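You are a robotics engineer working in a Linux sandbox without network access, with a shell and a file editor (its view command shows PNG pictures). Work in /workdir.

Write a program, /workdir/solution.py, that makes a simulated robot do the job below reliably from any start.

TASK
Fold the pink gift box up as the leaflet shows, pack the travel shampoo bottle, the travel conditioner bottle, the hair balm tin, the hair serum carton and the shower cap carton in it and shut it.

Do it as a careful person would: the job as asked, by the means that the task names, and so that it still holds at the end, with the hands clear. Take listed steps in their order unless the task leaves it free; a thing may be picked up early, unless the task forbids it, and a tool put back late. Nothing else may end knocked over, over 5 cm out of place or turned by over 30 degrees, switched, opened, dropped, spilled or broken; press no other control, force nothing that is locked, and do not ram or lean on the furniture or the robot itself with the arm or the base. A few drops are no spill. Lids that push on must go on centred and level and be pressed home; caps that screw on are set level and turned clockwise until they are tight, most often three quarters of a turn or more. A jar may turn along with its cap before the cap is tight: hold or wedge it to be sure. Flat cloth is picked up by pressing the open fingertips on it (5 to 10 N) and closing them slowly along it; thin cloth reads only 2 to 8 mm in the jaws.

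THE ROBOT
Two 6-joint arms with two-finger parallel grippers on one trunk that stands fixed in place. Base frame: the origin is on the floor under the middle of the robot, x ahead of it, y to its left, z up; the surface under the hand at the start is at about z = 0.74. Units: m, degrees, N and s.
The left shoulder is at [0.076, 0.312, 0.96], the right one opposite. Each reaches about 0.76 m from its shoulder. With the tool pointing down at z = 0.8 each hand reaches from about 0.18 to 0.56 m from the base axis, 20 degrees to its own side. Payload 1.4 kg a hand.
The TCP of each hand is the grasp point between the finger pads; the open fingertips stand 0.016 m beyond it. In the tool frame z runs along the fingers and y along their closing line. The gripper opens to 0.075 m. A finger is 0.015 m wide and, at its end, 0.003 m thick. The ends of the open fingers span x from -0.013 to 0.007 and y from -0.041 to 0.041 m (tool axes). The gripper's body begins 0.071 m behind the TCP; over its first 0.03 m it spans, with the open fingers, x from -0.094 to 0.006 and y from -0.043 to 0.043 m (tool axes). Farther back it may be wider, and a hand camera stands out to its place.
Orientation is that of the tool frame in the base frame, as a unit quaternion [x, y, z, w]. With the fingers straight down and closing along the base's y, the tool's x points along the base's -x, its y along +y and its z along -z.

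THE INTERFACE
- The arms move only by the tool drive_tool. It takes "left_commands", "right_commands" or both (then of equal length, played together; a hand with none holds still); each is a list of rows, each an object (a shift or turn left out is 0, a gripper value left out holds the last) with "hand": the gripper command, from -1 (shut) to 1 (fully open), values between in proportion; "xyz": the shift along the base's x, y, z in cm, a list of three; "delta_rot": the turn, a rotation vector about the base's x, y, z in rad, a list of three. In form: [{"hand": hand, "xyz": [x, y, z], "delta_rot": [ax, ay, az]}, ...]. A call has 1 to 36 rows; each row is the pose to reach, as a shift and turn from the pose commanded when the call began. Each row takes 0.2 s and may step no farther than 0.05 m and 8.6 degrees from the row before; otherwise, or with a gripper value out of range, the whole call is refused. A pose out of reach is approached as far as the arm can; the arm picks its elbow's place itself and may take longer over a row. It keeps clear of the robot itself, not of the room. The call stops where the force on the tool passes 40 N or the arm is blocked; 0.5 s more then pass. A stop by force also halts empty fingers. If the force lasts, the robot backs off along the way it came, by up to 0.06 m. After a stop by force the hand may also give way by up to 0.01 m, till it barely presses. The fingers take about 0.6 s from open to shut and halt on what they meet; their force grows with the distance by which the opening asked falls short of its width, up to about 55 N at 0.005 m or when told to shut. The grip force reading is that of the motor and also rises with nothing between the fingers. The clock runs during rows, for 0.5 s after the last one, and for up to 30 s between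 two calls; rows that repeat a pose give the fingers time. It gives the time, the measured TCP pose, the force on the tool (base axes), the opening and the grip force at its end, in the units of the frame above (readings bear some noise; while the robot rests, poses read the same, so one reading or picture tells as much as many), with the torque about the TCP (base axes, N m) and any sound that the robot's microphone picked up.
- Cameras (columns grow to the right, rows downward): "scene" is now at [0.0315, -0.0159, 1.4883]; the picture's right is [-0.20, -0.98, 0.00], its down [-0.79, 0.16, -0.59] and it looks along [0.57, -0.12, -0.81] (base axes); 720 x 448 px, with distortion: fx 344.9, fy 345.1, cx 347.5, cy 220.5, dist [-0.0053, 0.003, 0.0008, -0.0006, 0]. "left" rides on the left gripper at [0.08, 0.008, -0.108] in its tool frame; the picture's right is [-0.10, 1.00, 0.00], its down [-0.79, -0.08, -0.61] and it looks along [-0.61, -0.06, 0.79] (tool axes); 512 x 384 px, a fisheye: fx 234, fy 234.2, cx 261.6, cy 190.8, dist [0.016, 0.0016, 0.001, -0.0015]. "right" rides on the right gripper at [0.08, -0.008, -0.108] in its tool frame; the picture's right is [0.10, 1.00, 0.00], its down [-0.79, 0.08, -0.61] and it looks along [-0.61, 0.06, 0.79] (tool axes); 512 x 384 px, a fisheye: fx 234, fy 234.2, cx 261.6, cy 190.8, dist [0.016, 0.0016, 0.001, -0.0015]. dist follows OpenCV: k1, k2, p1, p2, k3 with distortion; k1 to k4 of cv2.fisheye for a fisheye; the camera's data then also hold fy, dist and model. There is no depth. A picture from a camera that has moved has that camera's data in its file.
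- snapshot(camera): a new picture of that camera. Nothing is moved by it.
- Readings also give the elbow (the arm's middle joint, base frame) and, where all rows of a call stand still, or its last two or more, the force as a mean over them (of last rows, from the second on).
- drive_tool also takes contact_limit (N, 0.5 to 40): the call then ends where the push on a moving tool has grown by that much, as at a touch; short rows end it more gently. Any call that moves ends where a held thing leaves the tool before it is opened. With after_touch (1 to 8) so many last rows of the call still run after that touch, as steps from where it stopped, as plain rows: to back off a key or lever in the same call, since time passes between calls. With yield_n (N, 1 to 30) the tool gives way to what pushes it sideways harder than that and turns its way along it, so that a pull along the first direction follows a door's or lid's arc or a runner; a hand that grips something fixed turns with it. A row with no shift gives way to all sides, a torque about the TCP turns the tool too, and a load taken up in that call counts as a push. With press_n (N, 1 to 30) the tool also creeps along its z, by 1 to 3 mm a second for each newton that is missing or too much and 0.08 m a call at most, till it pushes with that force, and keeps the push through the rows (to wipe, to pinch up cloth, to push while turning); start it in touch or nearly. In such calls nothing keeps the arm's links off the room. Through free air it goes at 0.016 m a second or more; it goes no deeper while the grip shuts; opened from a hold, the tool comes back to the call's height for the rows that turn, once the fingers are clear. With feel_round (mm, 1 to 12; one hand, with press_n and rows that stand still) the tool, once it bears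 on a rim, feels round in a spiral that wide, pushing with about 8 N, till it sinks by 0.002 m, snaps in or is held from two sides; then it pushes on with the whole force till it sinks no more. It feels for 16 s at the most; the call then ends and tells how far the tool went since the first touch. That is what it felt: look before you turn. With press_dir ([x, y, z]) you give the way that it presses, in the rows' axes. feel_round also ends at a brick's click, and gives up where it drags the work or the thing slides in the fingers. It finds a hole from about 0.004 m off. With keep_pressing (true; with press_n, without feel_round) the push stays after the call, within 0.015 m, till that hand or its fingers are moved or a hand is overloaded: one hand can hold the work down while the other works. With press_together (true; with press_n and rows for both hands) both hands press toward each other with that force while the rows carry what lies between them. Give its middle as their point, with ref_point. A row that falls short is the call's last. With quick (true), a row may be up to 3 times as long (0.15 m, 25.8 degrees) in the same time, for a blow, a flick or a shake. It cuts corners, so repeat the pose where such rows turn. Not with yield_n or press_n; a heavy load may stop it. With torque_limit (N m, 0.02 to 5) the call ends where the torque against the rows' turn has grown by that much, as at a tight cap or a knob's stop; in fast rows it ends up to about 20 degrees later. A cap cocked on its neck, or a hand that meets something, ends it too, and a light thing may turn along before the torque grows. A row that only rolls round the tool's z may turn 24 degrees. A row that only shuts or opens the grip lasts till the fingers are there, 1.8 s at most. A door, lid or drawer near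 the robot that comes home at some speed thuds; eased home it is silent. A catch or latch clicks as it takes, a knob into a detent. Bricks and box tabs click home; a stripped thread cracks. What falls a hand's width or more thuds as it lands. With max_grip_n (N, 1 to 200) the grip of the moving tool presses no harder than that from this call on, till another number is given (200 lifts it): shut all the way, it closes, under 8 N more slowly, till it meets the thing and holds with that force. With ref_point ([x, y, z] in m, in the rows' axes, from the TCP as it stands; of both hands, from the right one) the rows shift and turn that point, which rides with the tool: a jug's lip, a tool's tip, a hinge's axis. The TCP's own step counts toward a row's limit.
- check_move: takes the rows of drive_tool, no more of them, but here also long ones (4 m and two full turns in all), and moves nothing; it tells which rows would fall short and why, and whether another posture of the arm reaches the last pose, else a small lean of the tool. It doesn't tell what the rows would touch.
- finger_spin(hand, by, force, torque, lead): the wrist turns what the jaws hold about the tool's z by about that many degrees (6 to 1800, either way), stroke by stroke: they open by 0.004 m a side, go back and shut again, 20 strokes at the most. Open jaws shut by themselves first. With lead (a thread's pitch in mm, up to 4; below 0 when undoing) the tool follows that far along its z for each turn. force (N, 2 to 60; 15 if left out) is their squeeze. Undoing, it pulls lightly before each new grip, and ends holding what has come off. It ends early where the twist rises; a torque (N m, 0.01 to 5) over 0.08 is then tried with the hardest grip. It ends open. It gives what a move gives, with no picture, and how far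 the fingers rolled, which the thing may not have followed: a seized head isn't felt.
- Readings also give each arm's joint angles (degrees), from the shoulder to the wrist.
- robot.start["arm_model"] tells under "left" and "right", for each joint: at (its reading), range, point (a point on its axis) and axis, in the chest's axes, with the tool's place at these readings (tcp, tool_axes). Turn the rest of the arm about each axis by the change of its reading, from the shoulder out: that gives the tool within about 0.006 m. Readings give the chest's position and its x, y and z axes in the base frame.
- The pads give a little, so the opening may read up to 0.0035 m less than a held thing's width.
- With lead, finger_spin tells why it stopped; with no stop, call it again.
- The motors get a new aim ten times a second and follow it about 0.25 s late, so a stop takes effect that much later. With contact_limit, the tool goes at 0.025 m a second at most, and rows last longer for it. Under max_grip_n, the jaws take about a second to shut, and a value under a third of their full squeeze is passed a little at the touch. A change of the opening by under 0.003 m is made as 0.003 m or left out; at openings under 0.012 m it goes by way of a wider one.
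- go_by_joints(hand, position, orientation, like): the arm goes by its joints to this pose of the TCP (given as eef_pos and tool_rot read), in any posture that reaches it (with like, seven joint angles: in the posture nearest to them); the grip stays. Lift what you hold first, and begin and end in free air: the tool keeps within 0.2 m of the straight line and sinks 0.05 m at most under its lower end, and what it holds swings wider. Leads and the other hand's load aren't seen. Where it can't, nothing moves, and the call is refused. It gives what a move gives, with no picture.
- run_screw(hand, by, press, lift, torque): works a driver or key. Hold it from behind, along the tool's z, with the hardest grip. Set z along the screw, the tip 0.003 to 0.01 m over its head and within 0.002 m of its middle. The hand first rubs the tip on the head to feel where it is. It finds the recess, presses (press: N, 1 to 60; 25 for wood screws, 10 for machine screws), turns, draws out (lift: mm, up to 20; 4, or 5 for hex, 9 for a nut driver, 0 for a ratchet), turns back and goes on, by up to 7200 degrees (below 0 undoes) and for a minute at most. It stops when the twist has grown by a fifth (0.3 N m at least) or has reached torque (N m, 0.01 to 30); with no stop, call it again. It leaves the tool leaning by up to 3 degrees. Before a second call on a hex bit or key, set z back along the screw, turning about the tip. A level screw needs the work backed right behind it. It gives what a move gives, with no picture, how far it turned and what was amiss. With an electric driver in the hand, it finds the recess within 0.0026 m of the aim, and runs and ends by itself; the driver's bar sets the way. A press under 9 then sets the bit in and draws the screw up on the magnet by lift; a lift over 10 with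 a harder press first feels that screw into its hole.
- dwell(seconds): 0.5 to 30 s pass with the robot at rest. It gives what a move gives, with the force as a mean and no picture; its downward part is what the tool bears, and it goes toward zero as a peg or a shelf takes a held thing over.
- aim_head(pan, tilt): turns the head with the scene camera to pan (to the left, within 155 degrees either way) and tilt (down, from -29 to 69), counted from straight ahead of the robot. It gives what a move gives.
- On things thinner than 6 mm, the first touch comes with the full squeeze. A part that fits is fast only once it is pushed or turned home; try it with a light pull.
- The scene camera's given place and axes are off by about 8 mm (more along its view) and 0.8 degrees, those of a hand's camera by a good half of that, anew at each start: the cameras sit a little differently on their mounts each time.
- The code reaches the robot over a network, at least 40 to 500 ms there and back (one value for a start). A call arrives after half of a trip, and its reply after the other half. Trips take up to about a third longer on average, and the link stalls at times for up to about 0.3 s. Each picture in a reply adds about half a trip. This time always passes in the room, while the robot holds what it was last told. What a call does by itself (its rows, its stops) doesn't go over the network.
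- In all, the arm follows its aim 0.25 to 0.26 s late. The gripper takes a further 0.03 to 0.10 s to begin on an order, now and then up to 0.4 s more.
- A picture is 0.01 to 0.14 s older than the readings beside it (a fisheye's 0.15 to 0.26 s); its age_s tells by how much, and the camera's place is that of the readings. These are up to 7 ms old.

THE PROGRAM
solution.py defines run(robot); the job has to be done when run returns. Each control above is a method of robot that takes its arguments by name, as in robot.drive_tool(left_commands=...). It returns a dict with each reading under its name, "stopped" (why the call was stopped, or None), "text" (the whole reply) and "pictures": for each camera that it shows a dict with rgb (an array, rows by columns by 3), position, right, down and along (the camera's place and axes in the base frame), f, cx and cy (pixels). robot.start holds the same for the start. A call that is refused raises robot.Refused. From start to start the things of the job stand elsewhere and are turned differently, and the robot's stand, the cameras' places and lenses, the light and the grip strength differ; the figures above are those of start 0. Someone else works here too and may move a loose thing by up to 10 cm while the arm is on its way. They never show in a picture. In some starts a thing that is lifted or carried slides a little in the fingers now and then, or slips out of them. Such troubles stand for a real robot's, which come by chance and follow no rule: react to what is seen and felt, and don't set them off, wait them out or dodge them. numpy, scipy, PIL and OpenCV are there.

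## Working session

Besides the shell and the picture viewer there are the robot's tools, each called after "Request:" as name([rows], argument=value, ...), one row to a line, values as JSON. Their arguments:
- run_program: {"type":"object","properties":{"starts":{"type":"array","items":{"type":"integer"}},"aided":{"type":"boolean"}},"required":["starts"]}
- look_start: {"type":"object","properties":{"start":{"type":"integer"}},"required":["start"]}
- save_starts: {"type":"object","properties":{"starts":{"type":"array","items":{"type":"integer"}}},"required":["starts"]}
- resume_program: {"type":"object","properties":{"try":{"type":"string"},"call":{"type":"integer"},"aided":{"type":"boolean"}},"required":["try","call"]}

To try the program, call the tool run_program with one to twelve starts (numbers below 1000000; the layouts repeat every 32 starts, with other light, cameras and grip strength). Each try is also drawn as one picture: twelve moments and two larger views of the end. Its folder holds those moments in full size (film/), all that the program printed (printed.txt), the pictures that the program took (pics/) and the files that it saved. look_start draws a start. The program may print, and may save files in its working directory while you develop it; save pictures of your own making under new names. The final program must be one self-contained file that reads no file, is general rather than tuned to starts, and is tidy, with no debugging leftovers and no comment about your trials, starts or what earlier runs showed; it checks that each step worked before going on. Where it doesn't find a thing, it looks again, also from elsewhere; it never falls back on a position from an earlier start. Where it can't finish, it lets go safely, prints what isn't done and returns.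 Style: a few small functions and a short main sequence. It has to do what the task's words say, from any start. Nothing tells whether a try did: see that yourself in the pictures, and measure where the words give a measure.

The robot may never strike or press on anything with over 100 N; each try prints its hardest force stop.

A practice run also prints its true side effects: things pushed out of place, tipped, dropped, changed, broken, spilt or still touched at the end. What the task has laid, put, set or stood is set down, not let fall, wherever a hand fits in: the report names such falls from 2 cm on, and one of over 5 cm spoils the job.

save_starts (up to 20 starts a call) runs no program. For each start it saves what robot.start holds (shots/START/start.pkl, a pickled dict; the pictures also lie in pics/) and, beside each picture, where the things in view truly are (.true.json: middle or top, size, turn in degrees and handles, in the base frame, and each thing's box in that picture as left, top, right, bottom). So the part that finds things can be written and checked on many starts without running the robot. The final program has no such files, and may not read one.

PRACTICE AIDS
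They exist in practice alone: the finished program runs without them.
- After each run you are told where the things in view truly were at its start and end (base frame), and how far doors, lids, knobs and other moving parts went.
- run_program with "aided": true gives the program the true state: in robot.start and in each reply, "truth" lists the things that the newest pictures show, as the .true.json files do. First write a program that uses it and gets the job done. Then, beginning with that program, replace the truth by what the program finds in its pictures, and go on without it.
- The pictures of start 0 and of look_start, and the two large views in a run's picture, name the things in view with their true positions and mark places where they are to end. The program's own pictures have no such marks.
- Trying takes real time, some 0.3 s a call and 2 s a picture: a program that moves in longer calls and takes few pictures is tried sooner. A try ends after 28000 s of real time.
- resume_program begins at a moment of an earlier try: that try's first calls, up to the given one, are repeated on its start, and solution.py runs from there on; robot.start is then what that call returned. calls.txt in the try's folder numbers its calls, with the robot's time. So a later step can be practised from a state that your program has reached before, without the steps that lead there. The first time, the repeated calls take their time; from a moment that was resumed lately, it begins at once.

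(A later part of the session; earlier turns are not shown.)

View /workdir/tmp/a.png

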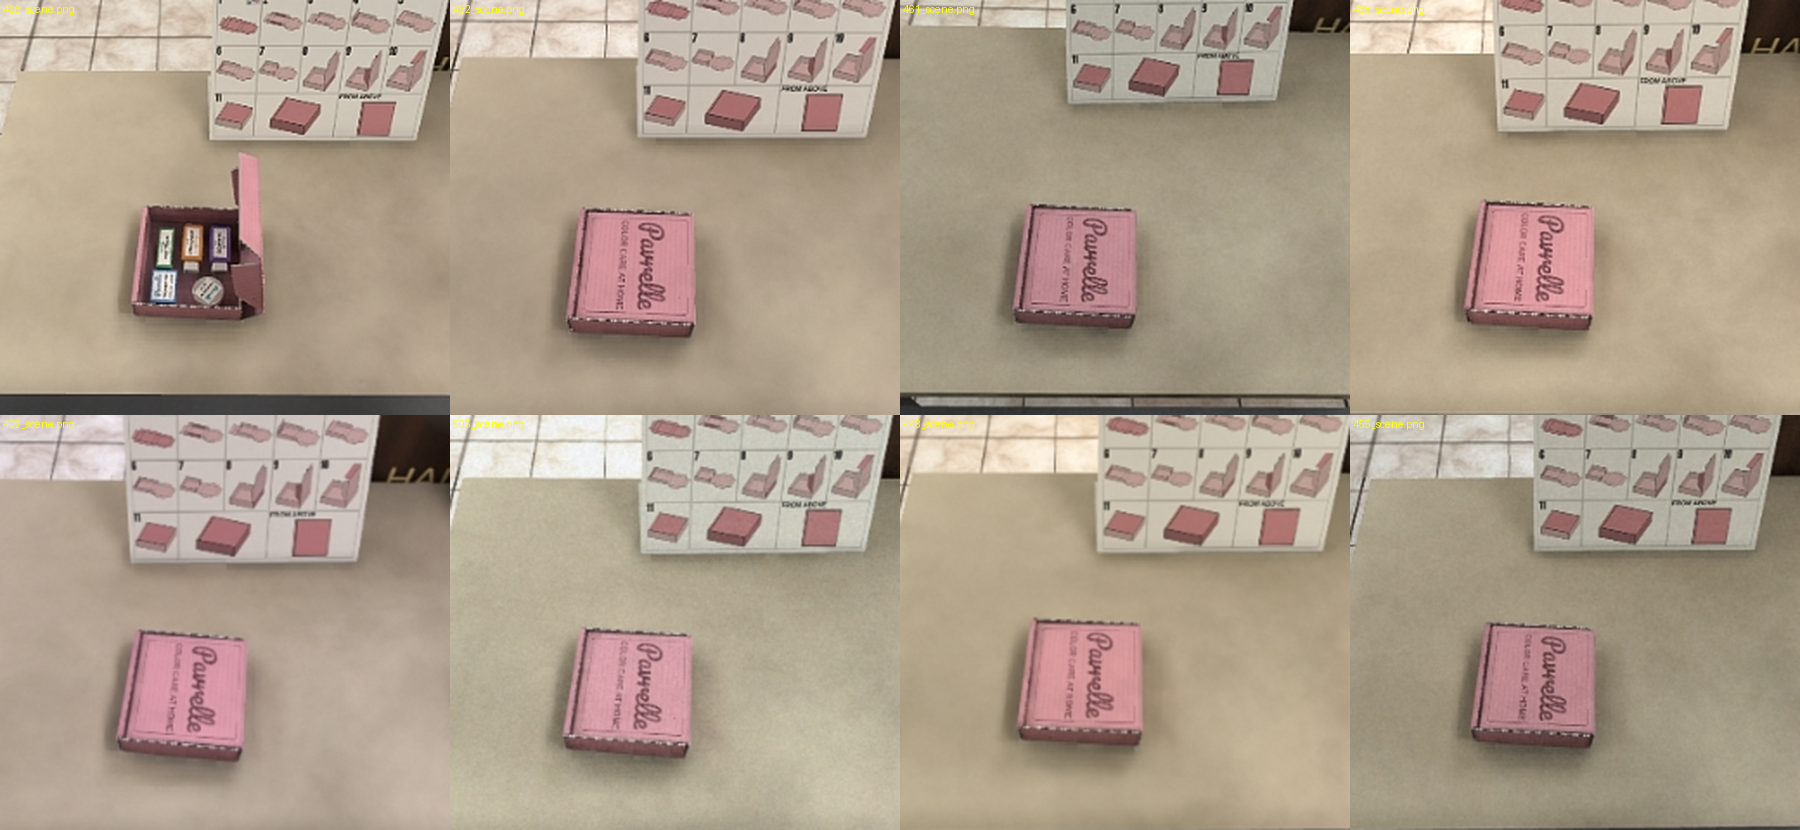

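```bash
cd /workdir && for s in 21 22 23 24 25 27; do echo "--- $s"; ./lg 071 $s 19 | sed -n '/swing_1581/,$p' | grep -v stand_ | tail -n +4 | head -16; done
```

```text
--- 21
403 swing_1581 r[-3 -1 -2]F[0 -1 -2]o30 | LID69
 = locate err[-4 7 1] 
405 tuck_f1596 l[-1 -2 1]F[1 -1 -1]o67 | box[4 -7 1 -1 0] LID71
406 tuck_f1597 r[0 3 4]F[2 2 0]o0 | BW90 FL69
407 tuck_f1602 l[-2 -1 -1]F[0 -1 0]o62 r[0 3 4]F[1 2 -1]o0 | FL81
408 tuck_f1602 l[-2 -1 -3]F[0 -1 -1]o57 r[0 4 4]F[-1 2 0]o0 | FL96 LID75
409 tuck_f1602 l[-2 -1 -3]F[0 -3 0]o52 r[0 4 3]F[1 4 -1]o0 | FL110
410 tuck_f1602 l[-2 -2 -3]F[-1 -3 -1]o52 r[0 4 3]F[1 5 -1]o0 | LID77
411 tuck_f1602 l[-2 -2 -2]F[0 -3 -1]o52 r[0 4 3]F[0 4 -1]o0 | FL112 LID80
412 tuck_f1602 l[-2 -2 0]F[0 -3 0]o52 r[0 4 3]F[1 4 0]o0 | LID82
413 tuck_f1604 l[-2 -1 -1]F[1 0 -1]o63 r[0 3 2]F[0 0 0]o0 | box[3 -5 1 -1 0] BW88 FL93
414 tuck_f1606 l[-2 -1 -4]F[0 0 -7]o59 | FL86
415 tuck_f1607 l[-3 -1 -4]F[1 -1 -9]o59 r[0 5 3]F[0 2 0]o0
416 tuck_f1608 l[-2 1 -4]F[0 -1 0]o60 r[-1 0 -1]F[0 0 1]o0 | LID94
 = recognise 0 {'back': 90, 'lid': 90, 'flap': 90}
== -> True RS90 LS90 RF90 LF90 RB92 LB90 FW90 WT79 IW100 BW88 LID94 RW100 LW99 FL86
--- 22
409 swing_1581 r[-3 -1 -1]F[-1 -2 0]o30 | LID70
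410 view:689 scene | BW89
 = locate err[1 4 -1] 
411 tuck_f1596 l[-2 -2 -1]F[-2 0 -1]o66 | box[-1 -4 1 1 0] LID74
412 tuck_f1597 r[0 3 4]F[-1 1 -1]o0
413 tuck_f1602 l[-2 -2 -2]F[0 -1 0]o62 r[1 3 3]F[0 1 0]o0 | FL76 LID77
414 tuck_f1602 l[-3 0 -2]F[0 -1 -2]o56 r[1 4 3]F[1 3 0]o0 | FL86
415 tuck_f1602 l[-3 -4 -4]F[0 -3 0]o52 r[1 4 3]F[-1 4 0]o0 | FL107 LID80
416 tuck_f1602 l[-3 -3 -3]F[-1 -2 -1]o52 r[1 4 3]F[0 4 -1]o0
417 tuck_f1602 l[-3 -3 -3]F[-2 -2 -1]o52 r[1 4 3]F[0 3 -1]o0 | LID83
418 tuck_f1602 l[-3 -3 0]F[1 -3 -1]o52 r[1 4 3]F[0 4 0]o0
419 tuck_f1604 l[-5 0 -3]F[0 0 -2]o62 r[0 4 2]F[1 1 -1]o0 | box[-3 2 1 0 0] purple[425 -53 3 -3 0] orange[430 -6 3 178 0] blue[356 40 2 -4 0] RB89 BW87 FL91
420 tuck_f1606 l[-4 1 -4]F[0 -1 -6]o59 | FL86 LID94
421 tuck_f1607 l[-5 1 -4]F[0 0 -9]o59 r[3 11 6]F[0 1 -1]o0
422 tuck_f1608 l[-2 0 -3]F[1 -1 0]o59 r[0 0 -1]F[0 -1 0]o0
 = recognise 0 {'back': 90, 'lid': 90, 'flap': 90}
--- 23
416 swing_1581 r[-1 0 -2]F[0 1 0]o30 | LID69
417 view:689 scene | BW90
 = locate err[-2 -12 0] 
418 tuck_f1596 l[0 -1 0]F[-1 0 -2]o67 | box[2 12 1 0 0] LID72
419 tuck_f1597 r[1 2 2]F[1 0 -1]o0
420 tuck_f1602 l[-1 -1 -2]F[0 0 -1]o62 r[1 2 2]F[0 1 -1]o0 | FL77 LID75
421 tuck_f1602 l[-1 0 -1]F[-1 -2 -3]o57 r[1 3 2]F[0 4 -1]o0 | FL87
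422 tuck_f1602 l[-2 -3 -3]F[0 -4 -1]o52 r[1 3 2]F[0 4 0]o0 | FL109 LID77
423 tuck_f1602 l[-1 -3 -1]F[-1 -3 -2]o52 r[1 3 2]F[0 5 0]o0
424 tuck_f1602 l[-1 -4 0]F[0 -3 -1]o52 r[1 3 2]F[1 4 1]o0 | FL111 LID80
425 tuck_f1602 l[-1 -4 0]F[-1 -2 0]o52 r[1 3 2]F[1 3 -1]o0 | LID83
426 tuck_f1604 l[-2 0 -2]F[0 0 -1]o62 r[2 3 2]F[-1 -1 0]o0 | box[1 16 1 -1 0] orange[438 7 3 -4 0] blue[358 56 2 176 0] RB89 BW87 FL91
427 tuck_f1606 l[-4 2 -2]F[0 1 -8]o59 | FL86 LID93 LB91
428 tuck_f1607 l[-5 2 -4]F[1 0 -9]o59 r[2 7 4]F[0 2 1]o0 | BW89
429 tuck_f1608 l[0 1 -3]F[1 -1 0]o59 r[1 1 -1]F[-1 -1 1]o0
 = recognise 0 {'back': 90, 'lid': 90, 'flap': 90}
--- 24
354 swing_1581 r[0 0 0]F[0 0 -2]o30 | box[2 -2 1 1 0] LID68
 = locate err[-1 8 -1] 
356 tuck_f1596 l[-1 -1 -1]F[-2 1 0]o67 | box[0 -8 1 1 0] FL69 LID71
357 tuck_f1597 r[2 3 3]F[1 1 -1]o0 | BW90
358 tuck_f1602 l[-2 -2 -2]F[1 -1 -1]o62 r[2 4 2]F[-2 0 -1]o0 | FL78 LID75
359 tuck_f1602 l[-2 0 -2]F[0 -2 -1]o57 r[2 4 3]F[2 2 -1]o0 | FL89
360 tuck_f1602 l[-3 -3 -2]F[0 -3 -1]o52 r[2 4 3]F[1 5 -1]o0 | BW88 FL106 LID78
361 tuck_f1602 l[-3 -3 -1]F[-1 -3 0]o52 r[2 4 3]F[0 3 -1]o0
362 tuck_f1602 l[-3 -3 0]F[-2 -2 0]o52 r[2 4 3]F[1 3 0]o0 | LID81
363 tuck_f1602 l[-3 -3 1]F[0 -2 -2]o52 r[2 4 3]F[-1 3 -1]o0 | LID84
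364 tuck_f1604 l[-3 -1 -1]F[0 1 -2]o62 r[2 3 1]F[-1 0 -1]o0 | box[-1 -4 1 0 0] purple[420 -64 3 -5 0] orange[426 -17 3 -5 0] white[344 -37 3 -147 0] blue[356 35 2 175 0] RB89 FL92
365 tuck_f1606 l[-3 0 -4]F[0 0 -9]o59 | FL86 LID94
366 tuck_f1607 l[-3 1 -4]F[-1 0 -10]o59 r[1 9 3]F[1 1 0]o0
367 tuck_f1608 l[-2 1 -3]F[0 0 1]o59 r[-1 1 -2]F[0 0 -1]o0
 = recognise 0 {'back': 90, 'lid': 90, 'flap': 90}
== -> True RS90 LS90 RF90 LF90 RB90 LB89 FW90 WT80 IW99 BW88 LID94 RW99 LW96 FL86
--- 25
449 swing_1581 r[-2 0 0]F[0 1 -1]o30 | box[1 -5 1 1 0] LID68
 = locate err[1 10 0] 
451 tuck_f1596 l[-1 -2 -1]F[1 -1 -1]o67 | box[-2 -10 1 0 0] FL69 LID71
452 tuck_f1597 r[0 3 4]F[0 0 -1]o0 | BW90
453 tuck_f1602 l[-2 0 -3]F[0 -2 -1]o62 r[0 4 3]F[0 2 -1]o0 | FL78 LID75
454 tuck_f1602 l[-2 2 -2]F[0 -1 -1]o57 r[0 4 3]F[0 2 0]o0 | FL87
455 tuck_f1602 l[-2 -3 -3]F[0 -4 -1]o52 r[0 5 3]F[0 4 0]o0 | FL113 LID76
456 tuck_f1602 l[-2 -3 -2]F[-1 -3 0]o52 r[0 5 3]F[0 5 0]o0
457 tuck_f1602 l[-2 -3 -2]F[0 -2 -1]o52 r[0 4 3]F[0 3 0]o0 | LID80
458 tuck_f1602 l[-2 -2 -1]F[-1 -2 -2]o52 r[0 4 3]F[0 3 -1]o0 | FL109 LID82
459 tuck_f1604 l[-1 1 -2]F[0 0 0]o62 r[1 4 3]F[0 0 0]o0 | box[-4 -4 1 -1 0] purple[423 -61 3 176 0] orange[426 -14 3 175 0] green[435 36 3 175 0] blue[356 34 2 -5 0] RB89 BW87 FL91 LID84
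460 tuck_f1606 l[-2 0 -3]F[-1 0 -7]o59 | FL85 LID94
461 tuck_f1607 l[-2 1 -3]F[0 -1 -10]o59 r[1 8 4]F[0 0 0]o0
462 tuck_f1608 l[-1 0 -2]F[1 -1 0]o59 r[0 -1 -1]F[1 0 -1]o0
 = recognise 0 {'back': 90, 'lid': 90, 'flap': 90}
== -> True RS91 LS90 RF90 LF90 RB90 LB90 FW90 WT80 IW99 BW88 LID95 RW100 LW99 FL85
--- 27
401 swing_1581 r[-2 -2 -5]F[1 -1 -1]o30 | LID70
402 view:689 scene | BW90
 = locate err[-2 1 1] 
403 tuck_f1596 l[-1 -1 -2]F[1 0 -2]o67 | box[2 -2 1 -1 0] LID73
404 tuck_f1597 r[2 3 2]F[2 1 0]o0
405 tuck_f1602 l[-2 -1 -3]F[0 -1 -1]o62 r[2 4 2]F[1 2 -1]o0 | FL78 LID76
406 tuck_f1602 l[-2 1 -1]F[2 -4 -4]o57 r[2 4 2]F[3 3 0]o0 | BW89 FL86
407 tuck_f1602 l[-2 -2 1]F[0 -2 -1]o52 r[2 4 2]F[-1 3 0]o0 | FL105
408 tuck_f1602 l[-2 -4 1]F[1 -3 -1]o52 r[2 4 2]F[-1 4 -1]o0 | FL109 LID78
409 tuck_f1602 l[-2 -4 1]F[0 -4 -1]o52 r[2 4 2]F[0 4 0]o0 | LID82
410 tuck_f1602 l[-2 -4 0]F[-1 -3 0]o52 r[2 4 2]F[1 3 0]o0 | LID84
411 tuck_f1604 l[-1 -3 -2]F[0 1 -1]o62 r[3 3 1]F[-2 0 0]o0 | box[2 1 1 -1 0] blue[359 38 2 -4 0] RB89 FL91
412 tuck_f1606 l[-1 0 -3]F[0 1 -8]o59 | FL88 LID92 LB93
413 tuck_f1607 l[-1 0 -3]F[0 -1 -10]o59 r[2 7 2]F[1 2 1]o0
414 tuck_f1608 l[0 0 -4]F[1 -1 1]o59 r[0 0 -3]F[0 -1 0]o0 | purple[429 -58 3 -4 0] FL86 LB90
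 = recognise 0 {'back': 90, 'lid': 90, 'flap': 90}
```

```bash
cd /workdir && cat mk && cat dev.py | head -150
```

```text
#!/usr/bin/env python3
"""./mk [-f] [-r 'RUN:START:STEP[.TRY][:LAST] ...'] [-l LAST]: build solution.py from src/ (-f: final, without logging); with -r it begins at that step"""
import argparse,glob,pickle,py_compile,base64
p=argparse.ArgumentParser(); p.add_argument('-f',action='store_true'); p.add_argument('-r'); p.add_argument('-l',type=int); p.add_argument('-x'); a=p.parse_args()
src=''.join(open(f).read() for f in sorted(glob.glob('src/[a-z]_*.py'))); st={}
for spec in (a.r or '').split():
    r,s,step,*last=spec.split(':'); run=glob.glob(f'runs/{r}*_start{s}')[0]; step,_,k=step.partition('.'); found=[]
    with open(run+'/data.pkl','rb') as f:
        try:
            while 1:
                x=pickle.load(f)
                if x[0]=='state' and x[1]==int(step): found.append(x)
        except EOFError: pass
    x=found[int(k or 0)]; t=[l for l in open(run+'/log.txt') if l.startswith(f'== {step} ') and f'call {x[2]} ' in l][0].split('robot ')[1].split('s')[0]
    st[float(t)]=(base64.b64encode(x[3]),int(step),int(last[0]) if last else a.l); print(run,'call',x[2],'time',t)
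if a.x: src+=open(a.x).read()
if not a.f: src+=f'STATES={st!r}; LAST={a.l}\n'+open('dev.py').read()
open('solution.py','w').write(src); py_compile.compile('solution.py',doraise=True)


# ================================================================ practice logging
import pickle, sys, time as _time, traceback, base64
LOG=open('log.txt','w')
def log(*a): print(*a,file=LOG,flush=True)
np.set_printoptions(precision=1,suppress=True,linewidth=220)
SHORT={'right side':'RS','left side':'LS','right front ear':'RF','left front ear':'LF','right back ear':'RB','left back ear':'LB','front wall':'FW','wall top':'WT','inner wall':'IW','back wall':'BW','lid':'LID','right lid wing':'RW','left lid wing':'LW','lid flap':'FL'}
MINE={'near side':'RS','far side':'LS','near front ear':'RF','far front ear':'LF','near back ear':'RB','far back ear':'LB','front':'FW','top':'WT','inner':'IW','back':'BW','lid':'LID','near wing':'RW','far wing':'LW','flap':'FL'}
D=dict(n=0,T={},shown={},t0=_time.time(),frames={})
def ints(v): return '['+' '.join(str(int(round(x))) for x in v)+']'
def dump(*x):
    with open('data.pkl','ab') as f: pickle.dump(x,f)
def _where():
    f=[x for x in traceback.extract_stack() if x.filename==_where.__code__.co_filename and not x.name.startswith('_') and x.name not in('run','call','play','move','<module>','<lambda>','<listcomp>')]
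    return '>'.join(x.name for x in f[-2:])+f':{f[-1].lineno}' if f else ''
def _truth(rig,reply):
    out=[]; S=D['shown']
    for t in reply.get('truth',[]):
        k=t['name'].replace('pink gift box','box').replace('box ',''); D['T'][k]=t
        if k=='box':
            v=V(*(V(*t['centre'])-placed(rig.box)[0])@placed(rig.box)[1]*1000,wrap(t['yaw']-180-rig.box[2]),t['tilt'])
            if abs(v-S.get(k,99)).max()>1.4: S[k]=v; out.append('box'+ints(v))
        elif k in SHORT and 'now' in t:
            if abs(t['now']-S.get(k,0))>1.9: S[k]=t['now']; out.append(f"{SHORT[k]}{t['now']:.0f}")
        elif k in ITEMS:
            v=V(*(V(*t['centre'])-(0,0,.75))*1000,t['yaw'],t['tilt'])
            if abs(v-S.get(k,999)).max()>2.5: S[k]=v; out.append(ITEMS[k].colour+ints(v))
    return ' '.join(out)
_call=Rig.call
def _logged(rig,control,**a):
    D['n']+=1
    try: reply=_call(rig,control,**a)
    except rig.robot.Refused as e: log(D['n'],_where(),'REFUSED',str(e)[:150]); D['n']-=1; raise
    hands=[h for h in SIDE if h+'_commands' in a or a.get('hand')==h]; Q=placed(rig.box)[1]
    s=' '.join(f"{h[0]}{ints(rig.lag(h)*1000)}a{norm(rotvec(rig.pose(h,WORLD)[1]@rig.arms[h].aim[1].T)):.0f}F{ints(-Q.T@rig.reply[h+'_contact_force'])}o{rig.opening(h)*1000:.0f}" for h in hands)
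    notes=[l[:110] for l in reply['text'].split('\n') if re.search('heard|short',l)]+(['STOP '+reply['stopped'][:80]] if reply.get('stopped') else [])
    log(D['n'],f"{rig.reply['time']:.0f}s",_where(),a.get('camera',''),s,'|',_truth(rig,reply),*notes)
    return reply
Rig.call=_logged
def _spy(name,show):
    f=globals()[name]
    def _g(*a,**k):
        r=f(*a,**k); m=show(r,*a,**k)
        if m: log('  =',name,m)
        return r
    globals()[name]=_g
def _items(r,view,*a,**k):
    return ' '.join(ITEMS[n].colour+(ints([*(p[:2]-D['T'][n]['centre'][:2])*1000,wrap(p[2]-D['T'][n]['yaw'],180)*(ITEMS[n].colour!='white')]) if n in D['T'] else ints(p*(1000,1000,1))) for n,p in r.items()) or 'none'
_spy('find_items',_items)
def _cal(r,rig,hand,*a):
    arm=rig.arms[hand]; dump('cal',hand,arm.errors,arm.sightings); res=[]
    for q,place,axes,W in arm.sightings:
        p,R=arm.camera(q); res.append(f"{'f' if q is None else ''}{norm(p-place)*1000:.0f}/{norm(rotvec(R@axes.T)):.1f}")
    return f"{hand} {arm.errors} "+' '.join(res)
_spy('calibrate',_cal)
_spy('refit_camera',lambda r,*a:f"{ints(r.values[:3]*1000)} {r.values[3:]} n{r.count}")
if 'locate' in globals():
    def _loc(r,rig,*names,**k):
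        t=D['T'].get('box')
        if not t: return f"{rig.box*(1000,1000,1)} "+' '.join(f"{MINE[n]}{rig.folds[n]:.0f}" for n in names)
        inv={v:k for k,v in SHORT.items()}; dump('loc',D['n'],rig.box,dict(rig.folds),names,D['T'],rig.scene)
        return 'err'+ints([*(rig.box[:2]-t['centre'][:2])@Rz(rig.box[2])[:2,:2]*1000,wrap(rig.box[2]+180-t['yaw'])])+' '+' '.join(f"{MINE[n]}{rig.folds[n]:.0f}/{D['T'].get(inv[MINE[n]],{}).get('now',-99):.0f}" for n in names)
    _spy('locate',_loc)
_spy('recognise',lambda r,rig,*a:f'{r} {a[r]}')
_init=Rig.__init__
def _start(rig,robot):
    _init(rig,robot); D['rig']=rig
    STEPS[:]=STEPS[:LAST]
    if robot.start['time']>1:
        STATE,first,last=STATES[min(STATES,key=lambda t:abs(t-robot.start['time']))]; STEPS[:]=_ALL[first:last]
        s=pickle.loads(base64.b64decode(STATE)); D['n']=s.pop('n')
        for h,a in s.pop('arms').items(): rig.arms[h].__dict__.update(a)
        rig.__dict__.update(s)
    log(_truth(rig,robot.start))
Rig.__init__=_start
def _step(i,n,f):
    def _g(rig):
        s={k:v for k,v in rig.__dict__.items() if k not in('robot','reply','arms')}
        dump('state',i,D['n'],pickle.dumps({**s,'n':D['n'],'arms':{h:a.__dict__ for h,a in rig.arms.items()}}))
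        log(f"== {i} {n} call {D['n']} robot {rig.reply['time']:.0f}s real {_time.time()-D['t0']:.0f}s"); r=f(rig)
        inv={v:k for k,v in SHORT.items()}; log('== ->',bool(r),' '.join(f"{k}{D['T'][inv[k]]['now']:.0f}" for k in MINE.values() if abs(D['T'].get(inv[k],{}).get('now',0))>1.5)); return r
    return _g
_ALL=[(n,_step(i,n,f)) for i,(n,f) in enumerate(STEPS)]; STEPS=list(_ALL)
_run=run
def run(robot):
    try: _run(robot)
    except Exception as e: print(repr(e),[f.lineno for f in traceback.extract_tb(e.__traceback__)]); log('CRASH',traceback.format_exc())
    log(f"== end robot {D['rig'].reply['time']:.0f}s real {_time.time()-D['t0']:.0f}s from {_time.strftime('%X',_time.gmtime(D['t0']))}")
```

```bash
cd /workdir && cat src/d_items.py src/f_fold.py
```

```text
# ---------------------------------------------------------------- handling the items (left hand)

GRASP_HIGH, CARRY_HIGH, ITEM_GRIP = .009, .078, 25
TABLE_TOP = grid((.15, .85), (-.2, .55), .004)


def in_the_way(name, pose):
    corners = V(*centred(ITEMS[name].length, ITEMS[name].width)) @ Rz(pose[2])[:2, :2].T + pose[:2]
    return any(x < .63 and y < .13 for x, y in corners)


def distance(places):
    return norm(places[..., :2] - foot(1)[:2], axis=-1)


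def look_for(rig, names):
    """Where the items lie, and the table's bare places: from the scene camera, and if need be from the hand's."""
    rig.park('left')
    view = rig.view()
    found = find_items(view)
    bare = cv2.medianBlur(np.uint8(view.from_above(view.kind['table'], TABLE_TOP, TABLE + .01) > .5), 3)
    for x, y in ((.35, .28), (.5, .25), (.5, .05), (.33, .05)):
        if any(name not in found for name in names):
            tip = V(x, y, .17)
            axes = rig.leaning('left', tip, down(heading(foot(1) - tip)))
            rig.travel('left', at(tip, axes, OPEN), WORLD, hold=1)
            found = {**find_items(rig.view('left')), **found}
    return found, bare


def free_spot(name, bare):
    """A clear place on the table for an item, out of the box's way and in easy reach."""
    item, (x, y) = ITEMS[name], np.moveaxis(TABLE_TOP, 2, 0)
    for margins in ((.06, .035), (.04, .02), (.025, .01)):
        clear = cv2.erode(bare, np.ones(np.int32((V(item.width, item.length) + margins) / .004)), borderValue=0)
        good = (clear > 0) & (x > .3) & (x < .53) & (y > .145 + item.length / 2) & (y < .4)
        if good.any():
            return V(*TABLE_TOP[good][(y + x / 2)[good].argmin()], -90)
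    raise Stuck(f'there is no room to lay the {name} aside')


def drag_goal(pose, bare):
    """The place in easy reach to which an item can be slid by the shortest and clearest way."""
    room = cv2.distanceTransform(bare, cv2.DIST_L2, 3) * .004
    x, y = np.moveaxis(TABLE_TOP, 2, 0)
    goals = TABLE_TOP[(distance(TABLE_TOP) < .46) & (x > .38) & (y > 0) & (y < .33)
                      & (norm(TABLE_TOP - pose[:2], axis=2) > .025)]
    tight = np.maximum(.06 - sample(room, (np.linspace(pose[:2], goals, 12) - TABLE_TOP[0, 0])[..., ::-1] / .004), 0)
    return goals[(norm(goals - pose[:2], axis=1) + 4 * tight.mean(0) + 4 * tight[-1]).argmin()]


def grasp_axes(rig, name, pose, place):
    """Tool axes that take an item across its width and can lay it at the place; None if there are none."""
    def reached(spot, azimuth, lean):
        return all(rig.arms['left'].reaches(V(*spot[:2], TABLE + high), Rz(azimuth) @ down(0, lean))
                   for high in (GRASP_HIGH, CARRY_HIGH))

    home = heading(foot(1)[:2] - pose[:2])
    along = home + wrap(pose[2] - home, 180)
    azimuths = home + V(0, 45, -45) if ITEMS[name].colour == 'white' else (along, along - np.sign(along - home) * 180)
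    for lean, azimuth in itertools.product((0, 6, 12, 18, 24), azimuths):
        if reached(pose, azimuth, lean) and reached(place, place[2] + 180, lean):
            return Rz(azimuth) @ down(0, lean)
    return None


def reaching(rig, spot, high, force=NONE):
    """The shut left hand over a spot, its camera to one side so that it can lean far."""
    axes = rig.leaning('left', V(*spot, .045), down(heading(foot(1)[:2] - spot) - 85))
    return at(V(*spot, high), axes, 0, force)


def slide_item(rig, name, pose, goal):
    """Slide an item toward the goal with the fingertips on its top. They creep, so they start at its far edge."""
    item, way = ITEMS[name], (goal - pose[:2]) / norm(goal - pose[:2])
    along, across = abs(Rz(-pose[2])[:2, :2] @ way) + 1e-6
    half = min(item.length / along * (.7 if len(item.labels) > 1 else 1), item.width / across, item.length) / 2
    behind = min(.005 if item.colour == 'white' else half - .011, .722 - distance(pose))
    stroke = min(max(3.5 * (behind + half - .012), .03), 1.15 * norm(goal - pose[:2]))
    start = pose[:2] - behind * way
    rig.move(WORLD, step=.015, left=[reaching(rig, start, high) for high in (.07, .055, .04, .028)]
             + [reaching(rig, start, .02, -4 * Z)])
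    if abs(rig.lag('left')[2]) > .009:
        stroke = 0
    else:
        rig.move(WORLD, step=.01, left=[reaching(rig, start + d * way, .02, (*1.5 * way, -4))
                                        for d in np.linspace(0, stroke, 4)])
    rig.withdraw('left', .04 * Z)
    return pose + (*.85 * stroke * way, 0)


def holds(rig, name):
    return -.006 < rig.opening('left') - ITEMS[name].width < .004


def pick(rig, name, pose, bare, place):
    """Take an item and lift it. Gives how far the tool leans toward its camera, or None without the item."""
    bare = bare | (norm(TABLE_TOP - pose[:2], axis=2) < ITEMS[name].length / 2 + .02)
    for _ in range(10):
        axes = grasp_axes(rig, name, pose, place)
        nearer = foot(1)[:2] + (pose[:2] - foot(1)[:2]) * min(1, .66 / distance(pose))
        over = reaching(rig, nearer, CARRY_HIGH) if axes is None else at(V(*pose[:2], CARRY_HIGH), axes)
        rig.travel('left', over._replace(grip=OPEN), WORLD, CARRY_HIGH, hold=1)
        last, pose = pose, find_items(rig.view('left'), pose[:2], .14).get(name)
        if pose is None:
            return None
        if norm(pose[:2] - last[:2]) < .025:
            if axes is not None:
                return grasp(rig, name, pose, Rz(wrap(pose[2] - last[2], 180) * (ITEMS[name].colour != 'white')) @ axes)
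            pose = slide_item(rig, name, pose, drag_goal(pose, bare))
    return None


def grasp(rig, name, pose, axes):
    grip = min(ITEMS[name].width + .024, OPEN)
    rig.move(WORLD, left=[at(V(*pose[:2], high), axes, grip) for high in (.05, .03, GRASP_HIGH)], step=.02)
    rig.set_grip('left', 0, ITEM_GRIP)
    if holds(rig, name) and rig.move(WORLD, left=[at(V(*pose[:2], CARRY_HIGH))], step=.025, max_grip_n=ITEM_GRIP):
        if holds(rig, name):
            return -np.degrees(np.arcsin(axes[2, 0]))
    let_go(rig, name)
    return None


def let_go(rig, name, margin=.02):
    rig.set_grip('left', max(ITEMS[name].width, rig.opening('left')) + margin, 200)
    here = rig.pose('left', WORLD)[0]
    rig.move(WORLD, left=[at(V(*here[:2], max(here[2], CARRY_HIGH)))], step=.025)


def put(rig, name, place, lean, floor=0, margin=.02):
    """Set the held item down at a place, or just beside if it meets something. False if it was lost on the way."""
    for x, y in ((0, 0), (0, .006), (0, -.006), (-.007, 0), (.005, 0), (0, 0)):
        for high, step in ((CARRY_HIGH, .035), (floor + GRASP_HIGH, .015)):
            if holds(rig, name):
                rig.move(place, left=[at(V(x, y, high), down(180, -lean))], step=step, max_grip_n=ITEM_GRIP)
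        if not holds(rig, name) or (not rig.stopped and rig.lag('left')[2] < .009):
            break
    carried = holds(rig, name)
    let_go(rig, name, margin)
    return carried


def make_room(rig):
    """Lay aside the items that lie where the box will be folded."""
    for _ in range(10):
        found, bare = look_for(rig, ITEMS)
        names = [name for name in found if in_the_way(name, found[name])]
        if not names:
            return True
        name = min(names, key=lambda name: distance(found[name]))
        spot = free_spot(name, bare)
        lean = pick(rig, name, found[name], bare, spot)
        if lean is not None:
            put(rig, name, spot, lean)
    return False


def is_packed(rig, pose):
    return np.all(abs(Rz(-rig.box[2])[:2, :2] @ (pose[:2] - rig.box[:2])) < .08)


def place_for(rig, name):
    return rig.box + Rz(rig.box[2]) @ (*ITEMS[name].place, 0)


def pack(rig):
    """Put the items into the open box, the nearest first. One that has slipped from the hand is sought anew."""
    for _ in range(10):
        left = [name for name in ITEMS if name not in rig.packed]
        found, bare = look_for(rig, left) if left else ({}, None)
        rig.packed.update(name for name in left if name in found and is_packed(rig, found[name]))
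        names = [name for name in found if name not in rig.packed]
        if not names:
            break
        name = min(names, key=lambda name: distance(found[name]))
        lean = pick(rig, name, found[name], bare, place_for(rig, name))
        if lean is not None:
            locate(rig)
            if put(rig, name, place_for(rig, name), lean, 2 * HALF, .005):
                rig.packed.add(name)
    return len(rig.packed) == len(ITEMS)


# ---------------------------------------------------------------- folding
# The card springs back by over a third, so a crease that has to stay is bent far past its angle.

EDGE = SIDE_X + SIDE_HIGH
SIDE_PUSH = {1: (-.05, .376), -1: (.04, -.3)}   # y of the push on each side, and its slant toward the holder


def outer_pad(s, lean, x, z, push=0, lift=0, press=0, grip=OPEN, up=0):
    """The outer pad at a side's edge. It pushes inward and lifts, while the inner fingertip presses down."""
    (y, slant), axes = SIDE_PUSH[s], down(90, s * lean)
    across = jaw(axes, s * X) * grip / 2
    w = touching(V(s * x, y, z), across - up * axes[:, 2], axes, grip, V(-s * push, push * slant, lift))
    return w._replace(force=w.force - press * Z, torque=w.torque + np.cross(across, press * Z))


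def raise_side(rig, hand, s, held, up):
    """Stand up a side whose edge lies against the pad, and bend it over. True if it was bent far enough."""
    def at_edge(angle, lean, push, press=0, grip=OPEN):
        high = SIDE_HIGH * sin(angle) - .001 - .003 * (angle > 40)
        return outer_pad(s, lean, SIDE_X + SIDE_HIGH * cos(angle), high, push, 0, press, grip, up)

    def on_face(angle, push):
        x, z = SIDE_X + radius * cos(angle) + HALF * sin(angle), HALF + radius * sin(angle) - HALF * cos(angle)
        return outer_pad(s, 0, x, z, push * sin(angle), push * cos(angle), grip=.05)

    def reached():
        tip, axes = rig.pose(hand)
        x, _, z = (tip + jaw(axes, s * X) * rig.opening(hand) / 2) * (s, 1, 1) - (SIDE_X, 0, HALF)
        return heading((x, z)), np.hypot(x, z)

    other, more = OTHER[hand], 0
    rig.move(swing=4, **{other: [held(8)], hand: [at_edge(25, -3, 8, 2), at_edge(38, -12, 9, 3)]})
    for angle, lean, push in ((52, -12, 8.5), (66, -8, 8), (80, -3, 7), (95, 0, 6)):
        if strayed(rig, hand, .035):
            return False
        waypoint = at_edge(angle, lean, push + more, grip=OPEN - (angle - 52) / 1800)
        rig.move(step=.008, **{other: [held(push + more)], hand: [waypoint]})
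        behind = s * rig.lag(hand)[0]
        if angle > 60 and behind > .011:
            rig.move(step=.012, **{other: [held(5), held(2), held(0)],
                                   hand: [at_edge(35, -10, 6), at_edge(22, -3, 2), outer_pad(s, 0, EDGE + .01, .015)]})
            return False
        more = np.clip(more + 120 * behind, -2, 4)
    push, radius = 6 + more, np.clip(reached()[1] - .004, .024, .035)
    for angle in (110, 128, 149, 149, 149):
        if strayed(rig, hand, .03):
            return False
        rig.move(step=.008, hold=8 * (angle == 149), **{other: [held(push * sin(angle))], hand: [on_face(angle, push)]})
        short = angle - reached()[0]
        push = np.clip(push + (1.7 + .09 * short if angle < 149 else .3 * short), 3, 14)
    away = [outer_pad(s, 0, SIDE_X + .018, high, grip=.05) for high in (.04, .075)]
    rig.move(step=.015, **{other: [held(2), held(0)],
                           hand: [on_face(130, .5 * push), on_face(110, .2 * push), on_face(90, 0), *away]})
    return short < 15


def lever_blank(rig, held):
    """Lift the far edge while the near side is held down. That bends the near crease, and the far edge stays up."""
    def pad(x, z, *forces, lean=5):
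        return outer_pad(1, lean, x, z, *forces, grip=.06)

    def arc(angle, lift):
        span = EDGE + SIDE_X
        return pad(span * cos(angle) - SIDE_X, span * sin(angle), 8 * cos(angle) + sin(angle),
                   cos(angle) - 8 * sin(angle) + lift, lean=5 - angle / 2.7)

    for _ in range(4):
        rig.move(step=.03, right=[pad(EDGE + .008, high) for high in (.04, .008, .003)] + [pad(EDGE + .008, 0, 0, -3)])
        rig.move(step=.006, left=[held(0), held(8)], right=[pad(EDGE, 0, 3, -3), pad(EDGE, 0, 8, -3)])
        rig.move(hold=5, left=[held(5.6)], right=[arc(angle, 2.5) for angle in np.linspace(7.5, 45, 6)])
        if not strayed(rig, 'right'):
            rig.move(left=[held(push) for push in (6, 7, 8)], right=[arc(angle, 0) for angle in np.linspace(37, 12, 4)])
            if not strayed(rig, 'right'):
                rig.move(step=.015, left=[held(0)], right=[pad(.136, .048, lean=2)])
                rig.folds['near side'] = 7
                return
        x, _, z = rig.pose('right')[0]
        rig.move(left=[held(0)], right=[pad(x + .06, z + .02, lean=-5), pad(EDGE + .015, .06)])


def side_stands(rig, s):
    rig.folds[f'{NAME[s]} side'] = 82
    locate(rig, f'{NAME[s]} side')
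    return rig.folds[f'{NAME[s]} side'] > 60


def fold_far_side(rig):
    def held(push):
        return at(spot, force=(push / 2, -push * SIDE_PUSH[1][1] / 2, -23))

    spot = V(-.125, .05, .003)
    if not near(rig.box, FLAT_PLACE, .025):
        lay_out(rig)
    rig.travel('left', at(spot + .04 * Z, down(90, 0, 5), 0), clear=.07)
    rig.travel('right', outer_pad(1, 5, EDGE + .012, .05, grip=.06), clear=.07)
    if not locate(rig):
        return False
    rig.move(step=.03, left=[at(spot + .04 * Z), at(spot + .008 * Z), at()]
             + [at(spot, force=-press * Z) for press in (3, 8, 13, 18, 22)])
    if 'near side' not in rig.folds:
        lever_blank(rig, held)
    rig.move(step=.015, right=[outer_pad(1, lean, EDGE + .012, z) for lean, z in ((4, .045), (12, .02), (12, .002))])
    rig.move(step=.006, left=[held(0), held(7)], right=[outer_pad(1, 12, EDGE - .002, .003, push) for push in (3, 7)])
    raised = raise_side(rig, 'right', 1, held, .016)
    if raised:
        rig.move(step=.01, left=[at(spot), at(spot + .03 * Z)])
    return raised and side_stands(rig, 1)


def fold_near_side(rig):
    def held(push):
        return holding(rig, (-push / 2, -push * SIDE_PUSH[-1][1] / 2, -20))

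    take(rig, 'far side', FLAT_PLACE)
    rig.folds['far side'] = 89
    rig.travel('left', outer_pad(-1, 2, EDGE + .01, .04), clear=.05)
    rig.move(step=.03, left=[outer_pad(-1, 2, EDGE + .01, high) for high in (.02, .01, .003)]
             + [outer_pad(-1, 2, EDGE + .01, 0, 0, -3)])
    rig.move(step=.006, right=[held(0), held(8)], left=[outer_pad(-1, 2, EDGE - .002, .001, push, -2) for push in (3, 8)])
    return raise_side(rig, 'left', -1, held, .013) and side_stands(rig, -1)


def sweep_ear(rig, hand, s, end, axes, most=152):
    """Sweep an ear round with the shut fingers, up to the angle most. True if it got there."""
    corners = V(*[(x, y * half, -high) for high, half, xs in ((0, .003, (.006, -.006)), (.02, .0066, (.006, -.0236)))
                  for x in xs for y in (1, -1)]) @ axes.T

    def outward(angle):
        return V(s * cos(angle), end * sin(angle), 0)

    def on_ear(angle, push=0, gap=0, up=0):
        along, out = outward(angle + 90), outward(angle)
        contact = corners[np.argsort(corners @ out)[:3]].mean(0)
        return at(V(s * (SIDE_X + .002), end * EAR_Y, .024 + up) + along * (.04 - contact @ along)
                  + out * (HALF + gap - (corners @ out).min()), axes, 0, -push * out)

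    name, more = f"{NAME[s]} {'front' if end > 0 else 'back'} ear", 0
    rig.travel(hand, on_ear(0, gap=.02, up=.05), clear=.08)
    rig.move(**{hand: [on_ear(0, gap=.02)]})
    rig.move(step=.02, **{hand: [on_ear(angle, .8 + angle / 120) for angle in np.linspace(0, most - 17, 7)]})
    for _ in range(3):
        bent = rig.move(hold=6, **{hand: [on_ear(most, 2.1 + more)]})
        short = rig.lag(hand) @ outward(most)
        more = np.clip(more + 120 * short, -1.5, 3)
    rig.move(step=.02, **{hand: [on_ear(most - 17, 1), on_ear(115), on_ear(95), on_ear(75), on_ear(70, gap=.005, up=.05)]})
    rig.folds[name] = 90
    locate(rig, name)
    return bent and short < .008 and rig.folds[name] > 60


def fold_far_front_ear(rig):
    take(rig, 'far side', FLAT_PLACE)
    rig.move(left=[at(V(-.06, .14, .09), down(90)), at(V(-.02, .14, .09), down(225, -27, 22))])
    return sweep_ear(rig, 'left', 1, 1, down(225, -27, 22), 138)


def fold_near_front_ear(rig):
    take(rig, 'near side', FLAT_PLACE)
    rig.folds.update({'far side': 82, 'near side': 89})
    return sweep_ear(rig, 'left', -1, 1, down(235, 8, 18), 146)


def on_inner_wall(front, roll, radius, lean, grip, force, up=0):
    """The leading finger on the inner wall's outer face, with the front wall and the roll at these angles."""
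    def way(angle):
        return V(0, cos(angle), sin(angle))

    point = (V(0, FRONT_Y, HALF) + WALL * way(front) + .0068 * way(front + roll / 2) + radius * way(front + roll)
             - HALF * way(front + roll + 90))
    axes = down(180, 0, lean)
    lever = -jaw(axes, Y) * (grip / 2 + (.003 + .19 * up) * (up > 0)) - up * axes[:, 2]
    return touching(point, lever, axes, grip, V(0, *force))


def lift_front_wall(rig):
    """Tip the box to get a finger under the inner wall's edge, and stand the front wall up."""
    def at_edge(front, roll, force):
        return on_inner_wall(front, roll, .0465, 22, 0, force, .017)

    rig.move(step=.025, right=[holding(rig), holding(rig, pitch=7, up=.003)],
             left=[at(V(0, .15, .09), down(180, 0, 22), 0), at(V(0, .21, .06)), at(V(0, .21, .012))])
    rig.move(step=.008, left=[at_edge(13, 4, (-2, 0)), at_edge(13, 4, (-3, 0))])
    rig.move(left=[at_edge(13, 6, (-3, 1))], right=[holding(rig), holding(rig, (0, 2, -18))])
    rig.move(step=.012, left=[at_edge(30, 20, (-3, 1)), at_edge(50, 30, (-3, 0))])
    for stage in ((70, 36, .034, 22, 0, (-3, -1)), (88, 45, .034, 22, .04, (-2.5, -3)),
                  (90, 72, .034, 22, .06, (-1.5, -5)), (90, 100, .034, 22, .06, (-1, -6))):
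        rig.move(step=.01, left=[on_inner_wall(*stage)])


def roll_front_wall(rig):
    """Roll the inner wall over the ears; where one of them holds it up, ease off and come again."""
    for _ in range(3):
        rig.move(step=.01, left=[on_inner_wall(90, 130, .036, 18, .044, (-1, -7))])
        rig.move(step=.01, left=[on_inner_wall(90, 150, .038, 8, .034, (-2, -8))])
        if rig.lag('left')[2] < .014:
            break
        rig.move(step=.01, left=[on_inner_wall(90, roll, .034, 22, .05, (-1.5, -press)) for roll, press in ((100, 4), (75, 3))])
    rig.move(step=.01, left=[on_inner_wall(90, 155, .04, 0, .028, (-3, -8))])


def seat_front_wall(rig):
    """Pinch the rolled wall and stroke its inner layer down into the slots. False if it is not in the jaws."""
    def on_wall(*force):
        return at(V(0, EAR_Y, max(rig.pose('left')[0][2], .01)), down(180), 0, force)

    rig.move(hold=4, left=[on_wall(0, -2, 3)])
    rolled = pinches(rig, 'front')
    if rolled and rig.clicks < 2:
        rig.move(left=[on_wall(0, -1, -18)])
        rig.move(hold=4, left=[on_wall(0, -1, -18)], max_grip_n=12)
    rig.move(left=[on_wall(0, 0, 0)], max_grip_n=12)
    rig.set_grip('left', .03, 200)
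    rig.move(left=[at(V(0, EAR_Y, .072), down(180, -8))])
    return rolled


def press_front_wall(rig, y):
    """Press on the wall's top, for the inner wall's two tabs to click home."""
    top = V(.02, y, .054)
    rig.move(step=.02, left=[at(top + .02 * Z, down(150, -10, 2), .01), at(top + .006 * Z), at(top, force=-3 * Z)])
    rig.move(left=[at(top, force=-13 * Z)])
    rig.move(left=[at(top), at(top + .025 * Z), at(V(0, EAR_Y, .08), down(180, -12), .038)])


def fold_front_wall(rig):
    flat, sprung, standing = [dict(front=angle, top=roll, inner=roll) for angle, roll in ((0, 0), (52, 56), (90, 90))]
    take(rig, 'near side', FLAT_PLACE)
    state = recognise(rig, flat, sprung, standing) if 'front' in rig.folds else 0
    if state == 0:
        lift_front_wall(rig)
    elif state == 1:
        rig.travel('left', at(V(0, .135, .052), down(180, 0, 35), OPEN))
        rig.move(step=.01, left=[at(V(0, .058, .054), force=-3 * Y), on_inner_wall(90, 113, .034, 22, .044, (-3, -4))])
    else:
        rig.travel('left', at(V(0, EAR_Y, .08), down(180, -12), .038), clear=.08)
    if state < 2:
        rig.clicks = 0
        roll_front_wall(rig)
    rig.folds.update(standing)
    for tries, y in enumerate((.079, .079, .073, .085)):
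        if tries or state == 2:
            rig.move(step=.02, left=[at(V(0, EAR_Y, .02), down(180))])
        if not seat_front_wall(rig):
            break
        if rig.clicks < 2:
            press_front_wall(rig, y)
        if rig.clicks >= 2:
            rig.folds.update({name: 90 for name in PANELS if 'side' in name or 'front' in name})
            return True
    rig.folds.update(sprung)
    return False


def fold_back_ear(rig, s):
    if rig.held and rig.held[0] != 'front':
        release(rig)
        rig.move(right=[at(V(-.09, -.12, .1), down(200, 0, -10))])
    take(rig, 'front', FLAT_PLACE)
    return sweep_ear(rig, 'right', s, -1, down(125, 5, 0) if s < 0 else down(108, 2, -26))


def on_lid(back, lid, along):
    """A point of the lid's outer face with the back wall and the lid at these angles, the ways in and along."""
    def way(angle):
        return V(0, -cos(angle), sin(angle))

    inward, ahead = way(back + lid + 90), way(back + lid)
    return V(0, BACK_Y, HALF) + WALL * way(back) + along * ahead - HALF * inward, inward, ahead


def behind_lid(back, lid, lean, push=0, thrust=0, up=0, along=.167, gap=0):
    """The shut fingers behind the lid. They push across it, and thrust along it toward its crease."""
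    point, inward, ahead = on_lid(back, lid, along)
    axes = down(180, -110 * max(point[2] - .03, 0), lean)
    lever = jaw(axes, Y) * (.003 + .22 * up) - up * axes[:, 2]
    return touching(point - .02 * X - gap * inward, lever, axes, 0, push * inward - thrust * ahead)


def raise_back_wall(rig):
    """Tip the box to get a finger under the flap's edge, and stand the back wall and the lid up."""
    def at_edge(back, lid, *forces):
        return behind_lid(back, lid, -35, *forces, up=.035, along=LID + FLAP)

    take(rig, 'front', FLAT_PLACE)
    rig.move(left=[holding(rig), holding(rig, pitch=-12, up=.002)],
             right=[at(V(0, -.3, .1), down(180, 0, -30), 0), at(V(-.02, -.36, .1), down(180, 0, -35)),
                    at(V(-.02, -.36, .012))])
    rig.move(step=.012, right=[at_edge(7, 4, 0, 1.5), at_edge(7, 4, 0, 2.5)])
    rig.move(left=[holding(rig), holding(rig, (0, -1, -12))], right=[at_edge(7, 4, .5, 2.5)])
    rig.move(step=.025, hold=5, right=[at_edge(25, 15, .7, 2), at_edge(42, 28, .8, 1.5), behind_lid(55, 40, -30, 1, .5),
                                       behind_lid(64, 48, -25, 1)])
    rig.move(step=.025, right=[behind_lid(50, 28, -48, .3), behind_lid(50, 26, -48, .4, along=.09),
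                               behind_lid(55, 22, -48, 1, along=.005)])
    rig.move(step=.02, hold=12, right=[behind_lid(72, 18, -38, 3, along=0), behind_lid(92, 15, -22, 5, along=-.008)])
    rig.move(right=[behind_lid(75, 15, -36, along=0), behind_lid(55, 18, -48, along=.01),
                    behind_lid(45, 20, -48, along=.05, gap=.02), behind_lid(45, 20, -40, along=.22, gap=.03),
                    at(V(0, -.28, .24), down(180, -18, -35))])
    rig.folds.update(back=39, lid=13)
    locate(rig, 'back', 'lid')
    return 25 < rig.folds['back'] < 60 and -5 < rig.folds['lid'] < 40


def roll_wing(rig, s):
    """Pinch a wing of the standing lid from above and roll it over."""
    def on_wing(angle, grip, along=.124, bend=0, back=45, lid=17):
        point, inward, ahead = on_lid(back, lid, along)
        out = s * X * cos(angle) + inward * sin(angle)
        return at(point + HALF * inward + s * WING_X * X + .033 * out,
                  down(180 + angle if s > 0 else -angle, 0, back + lid - 90), grip, torque=s * bend * ahead)

    take(rig, 'front', LID_PLACE)
    rig.move(right=[at(on_wing(0, 0, .24).tip * (0, 1, 1), down(250 - 50 * s, -5, -28), OPEN), on_wing(0, OPEN, .23)])
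    locate(rig, 'back', 'lid')
    rig.move(right=[on_wing(0, OPEN, along, back=rig.folds['back'] + 3, lid=rig.folds['lid'] + 2) for along in (.2, .124)])
    rig.move(right=[on_wing(0, 0), at(), at()])
    pinched = rig.opening('right') > .001
    rig.move(hold=3, right=[on_wing(angle, 0, bend=.06 + angle / 700) for angle in np.linspace(21, 126, 6)])
    rig.move(right=[on_wing(96, 0, bend=.1), on_wing(68, 0)])
    rig.set_grip('right', .04)
    rig.move(right=[on_wing(68, .04, .22)])
    rig.folds[f'{NAME[s]} wing'] = 65 * pinched
    return pinched


def on_tab(crease, inward, azimuth, angle, lean=None, grip=0, push=0, press=0, bend=0, up=0):
    """The outer fingertip on the outer face of a tab of the lid, which lies flat; the tab is bent by the angle."""
    axis, lean = np.cross(Z, inward), angle - 90 if lean is None else lean
    into = inward * sin(angle) + Z * cos(angle)
    point = V(*crease, HALF + up) + .03 * (Z * sin(angle) - inward * cos(angle)) - HALF * into
    lever = (Z * sin(lean) - inward * cos(lean)) * max(grip, 2 * HALF) / 2
    w = touching(point, lever, turn(axis * lean) @ down(azimuth), grip, push * inward - press * Z)
    return w._replace(torque=w.torque + bend * axis)


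def fold_flap(rig):
    """Pinch the flap, lay the lid flat by it and lean it over. It keeps a spring that later holds the box shut."""
    def on_flap(back, lid, flap, grip, radius=.029, bend=0):
        point, inward, _ = on_lid(back, lid, LID)
        angle = back + lid + flap
        return at(point + HALF * inward + V(-.035, -radius * cos(angle), radius * sin(angle)),
                  down(180, 0, angle - 90), grip, torque=-bend * X)

    tab = partial(on_tab, (-.035, BACK_Y - WALL - LID), Y, 180)
    take(rig, 'front', LID_PLACE)
    rig.move(right=[at(on_flap(39, 13, 0, 0, .09).tip, down(240, 0, -35), OPEN), on_flap(39, 13, 0, OPEN, .08)])
    locate(rig, 'back', 'lid')
    rest = rig.folds['back'], rig.folds['lid'], 0
    rig.move(right=[on_flap(*rest, OPEN, .08), on_flap(*rest, OPEN)])
    rig.set_grip('right', 0)
    if rig.opening('right') < .001:
        rig.move(right=[on_flap(*rest, OPEN), on_flap(*rest, OPEN, .09)])
        return False
    rig.move(step=.025, right=[on_flap(30, 8, 30, 0, bend=.1), on_flap(18, 3, 65, 0, bend=.15), on_flap(6, 0, 100, 0, bend=.2)])
    rig.folds.update(back=0, lid=4, flap=66)
    rig.move(step=.01, hold=2, right=[tab(108, bend=.2, up=.005)] + [tab(angle, press=5, bend=.25) for angle in (118, 127)])
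    rig.move(right=[tab(100, press=3, bend=.1), tab(84, press=1)])
    rig.set_grip('right', .04)
    rig.move(right=[tab(78, -4, up=.06)._replace(grip=.04)])
    locate(rig, 'back', 'lid')
    return True


def crease_wing(rig, s):
    """Press a wing flat onto the lid, so that it springs back no farther than square."""
    tab = partial(on_tab, (s * WING_X, -.22), -s * X, 270)
    take(rig, 'front', LID_PLACE)
    over, around = [tab(72, 3 * s - 8, up=up)._replace(grip=.05) for up in (.07, .002)]
    rig.travel('right', over, clear=.08)
    if not locate(rig):
        return False
    rig.move(step=.03, right=[over, around, tab(76, 3 * s - 8, up=.002), at(), at(), tab(90, press=4, bend=.1)])
    if rig.opening('right') > .001:
        rig.move(step=.02, right=[tab(angle, press=5, bend=.25) for angle in (115, 128, 140)])
    if rig.opening('right') < .001 or strayed(rig, 'right', .015):
        rig.withdraw('right', grip=.05)
        return False
    rig.move(step=.01, swing=5, right=[tab(142, 48, .008, 5, 9), tab(146, 40, .014, 5.5, 10)])
    more, give = 0, -.007 * s * X
    for *stage, push, press in ((155, 28, .019, 5.5, 11.5), (168, 12, .022, 3.5, 13), (178, 0, .024, 1.5, 20)):
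        rig.move(step=.01, swing=5, hold=8 * (press > 15), right=[shifted(tab(*stage, push + more, press), give)])
        outward = s * rig.lag('right')[0]
        more = np.clip(more + 120 * outward, -1, 3)
    flat = rig.lag('right')[2] < .006 and -.009 < outward < .016
    rig.move(step=.012, right=[tab(160, 10, .03, 2, 6), tab(135, 10, .04, 2, 2), tab(110, 5, .04, 1), tab(95, 0, .04),
                               tab(90, 0, .04, up=.06)])
    rig.folds[f'{NAME[s]} wing'] = 94 if flat else 76
    return flat
```

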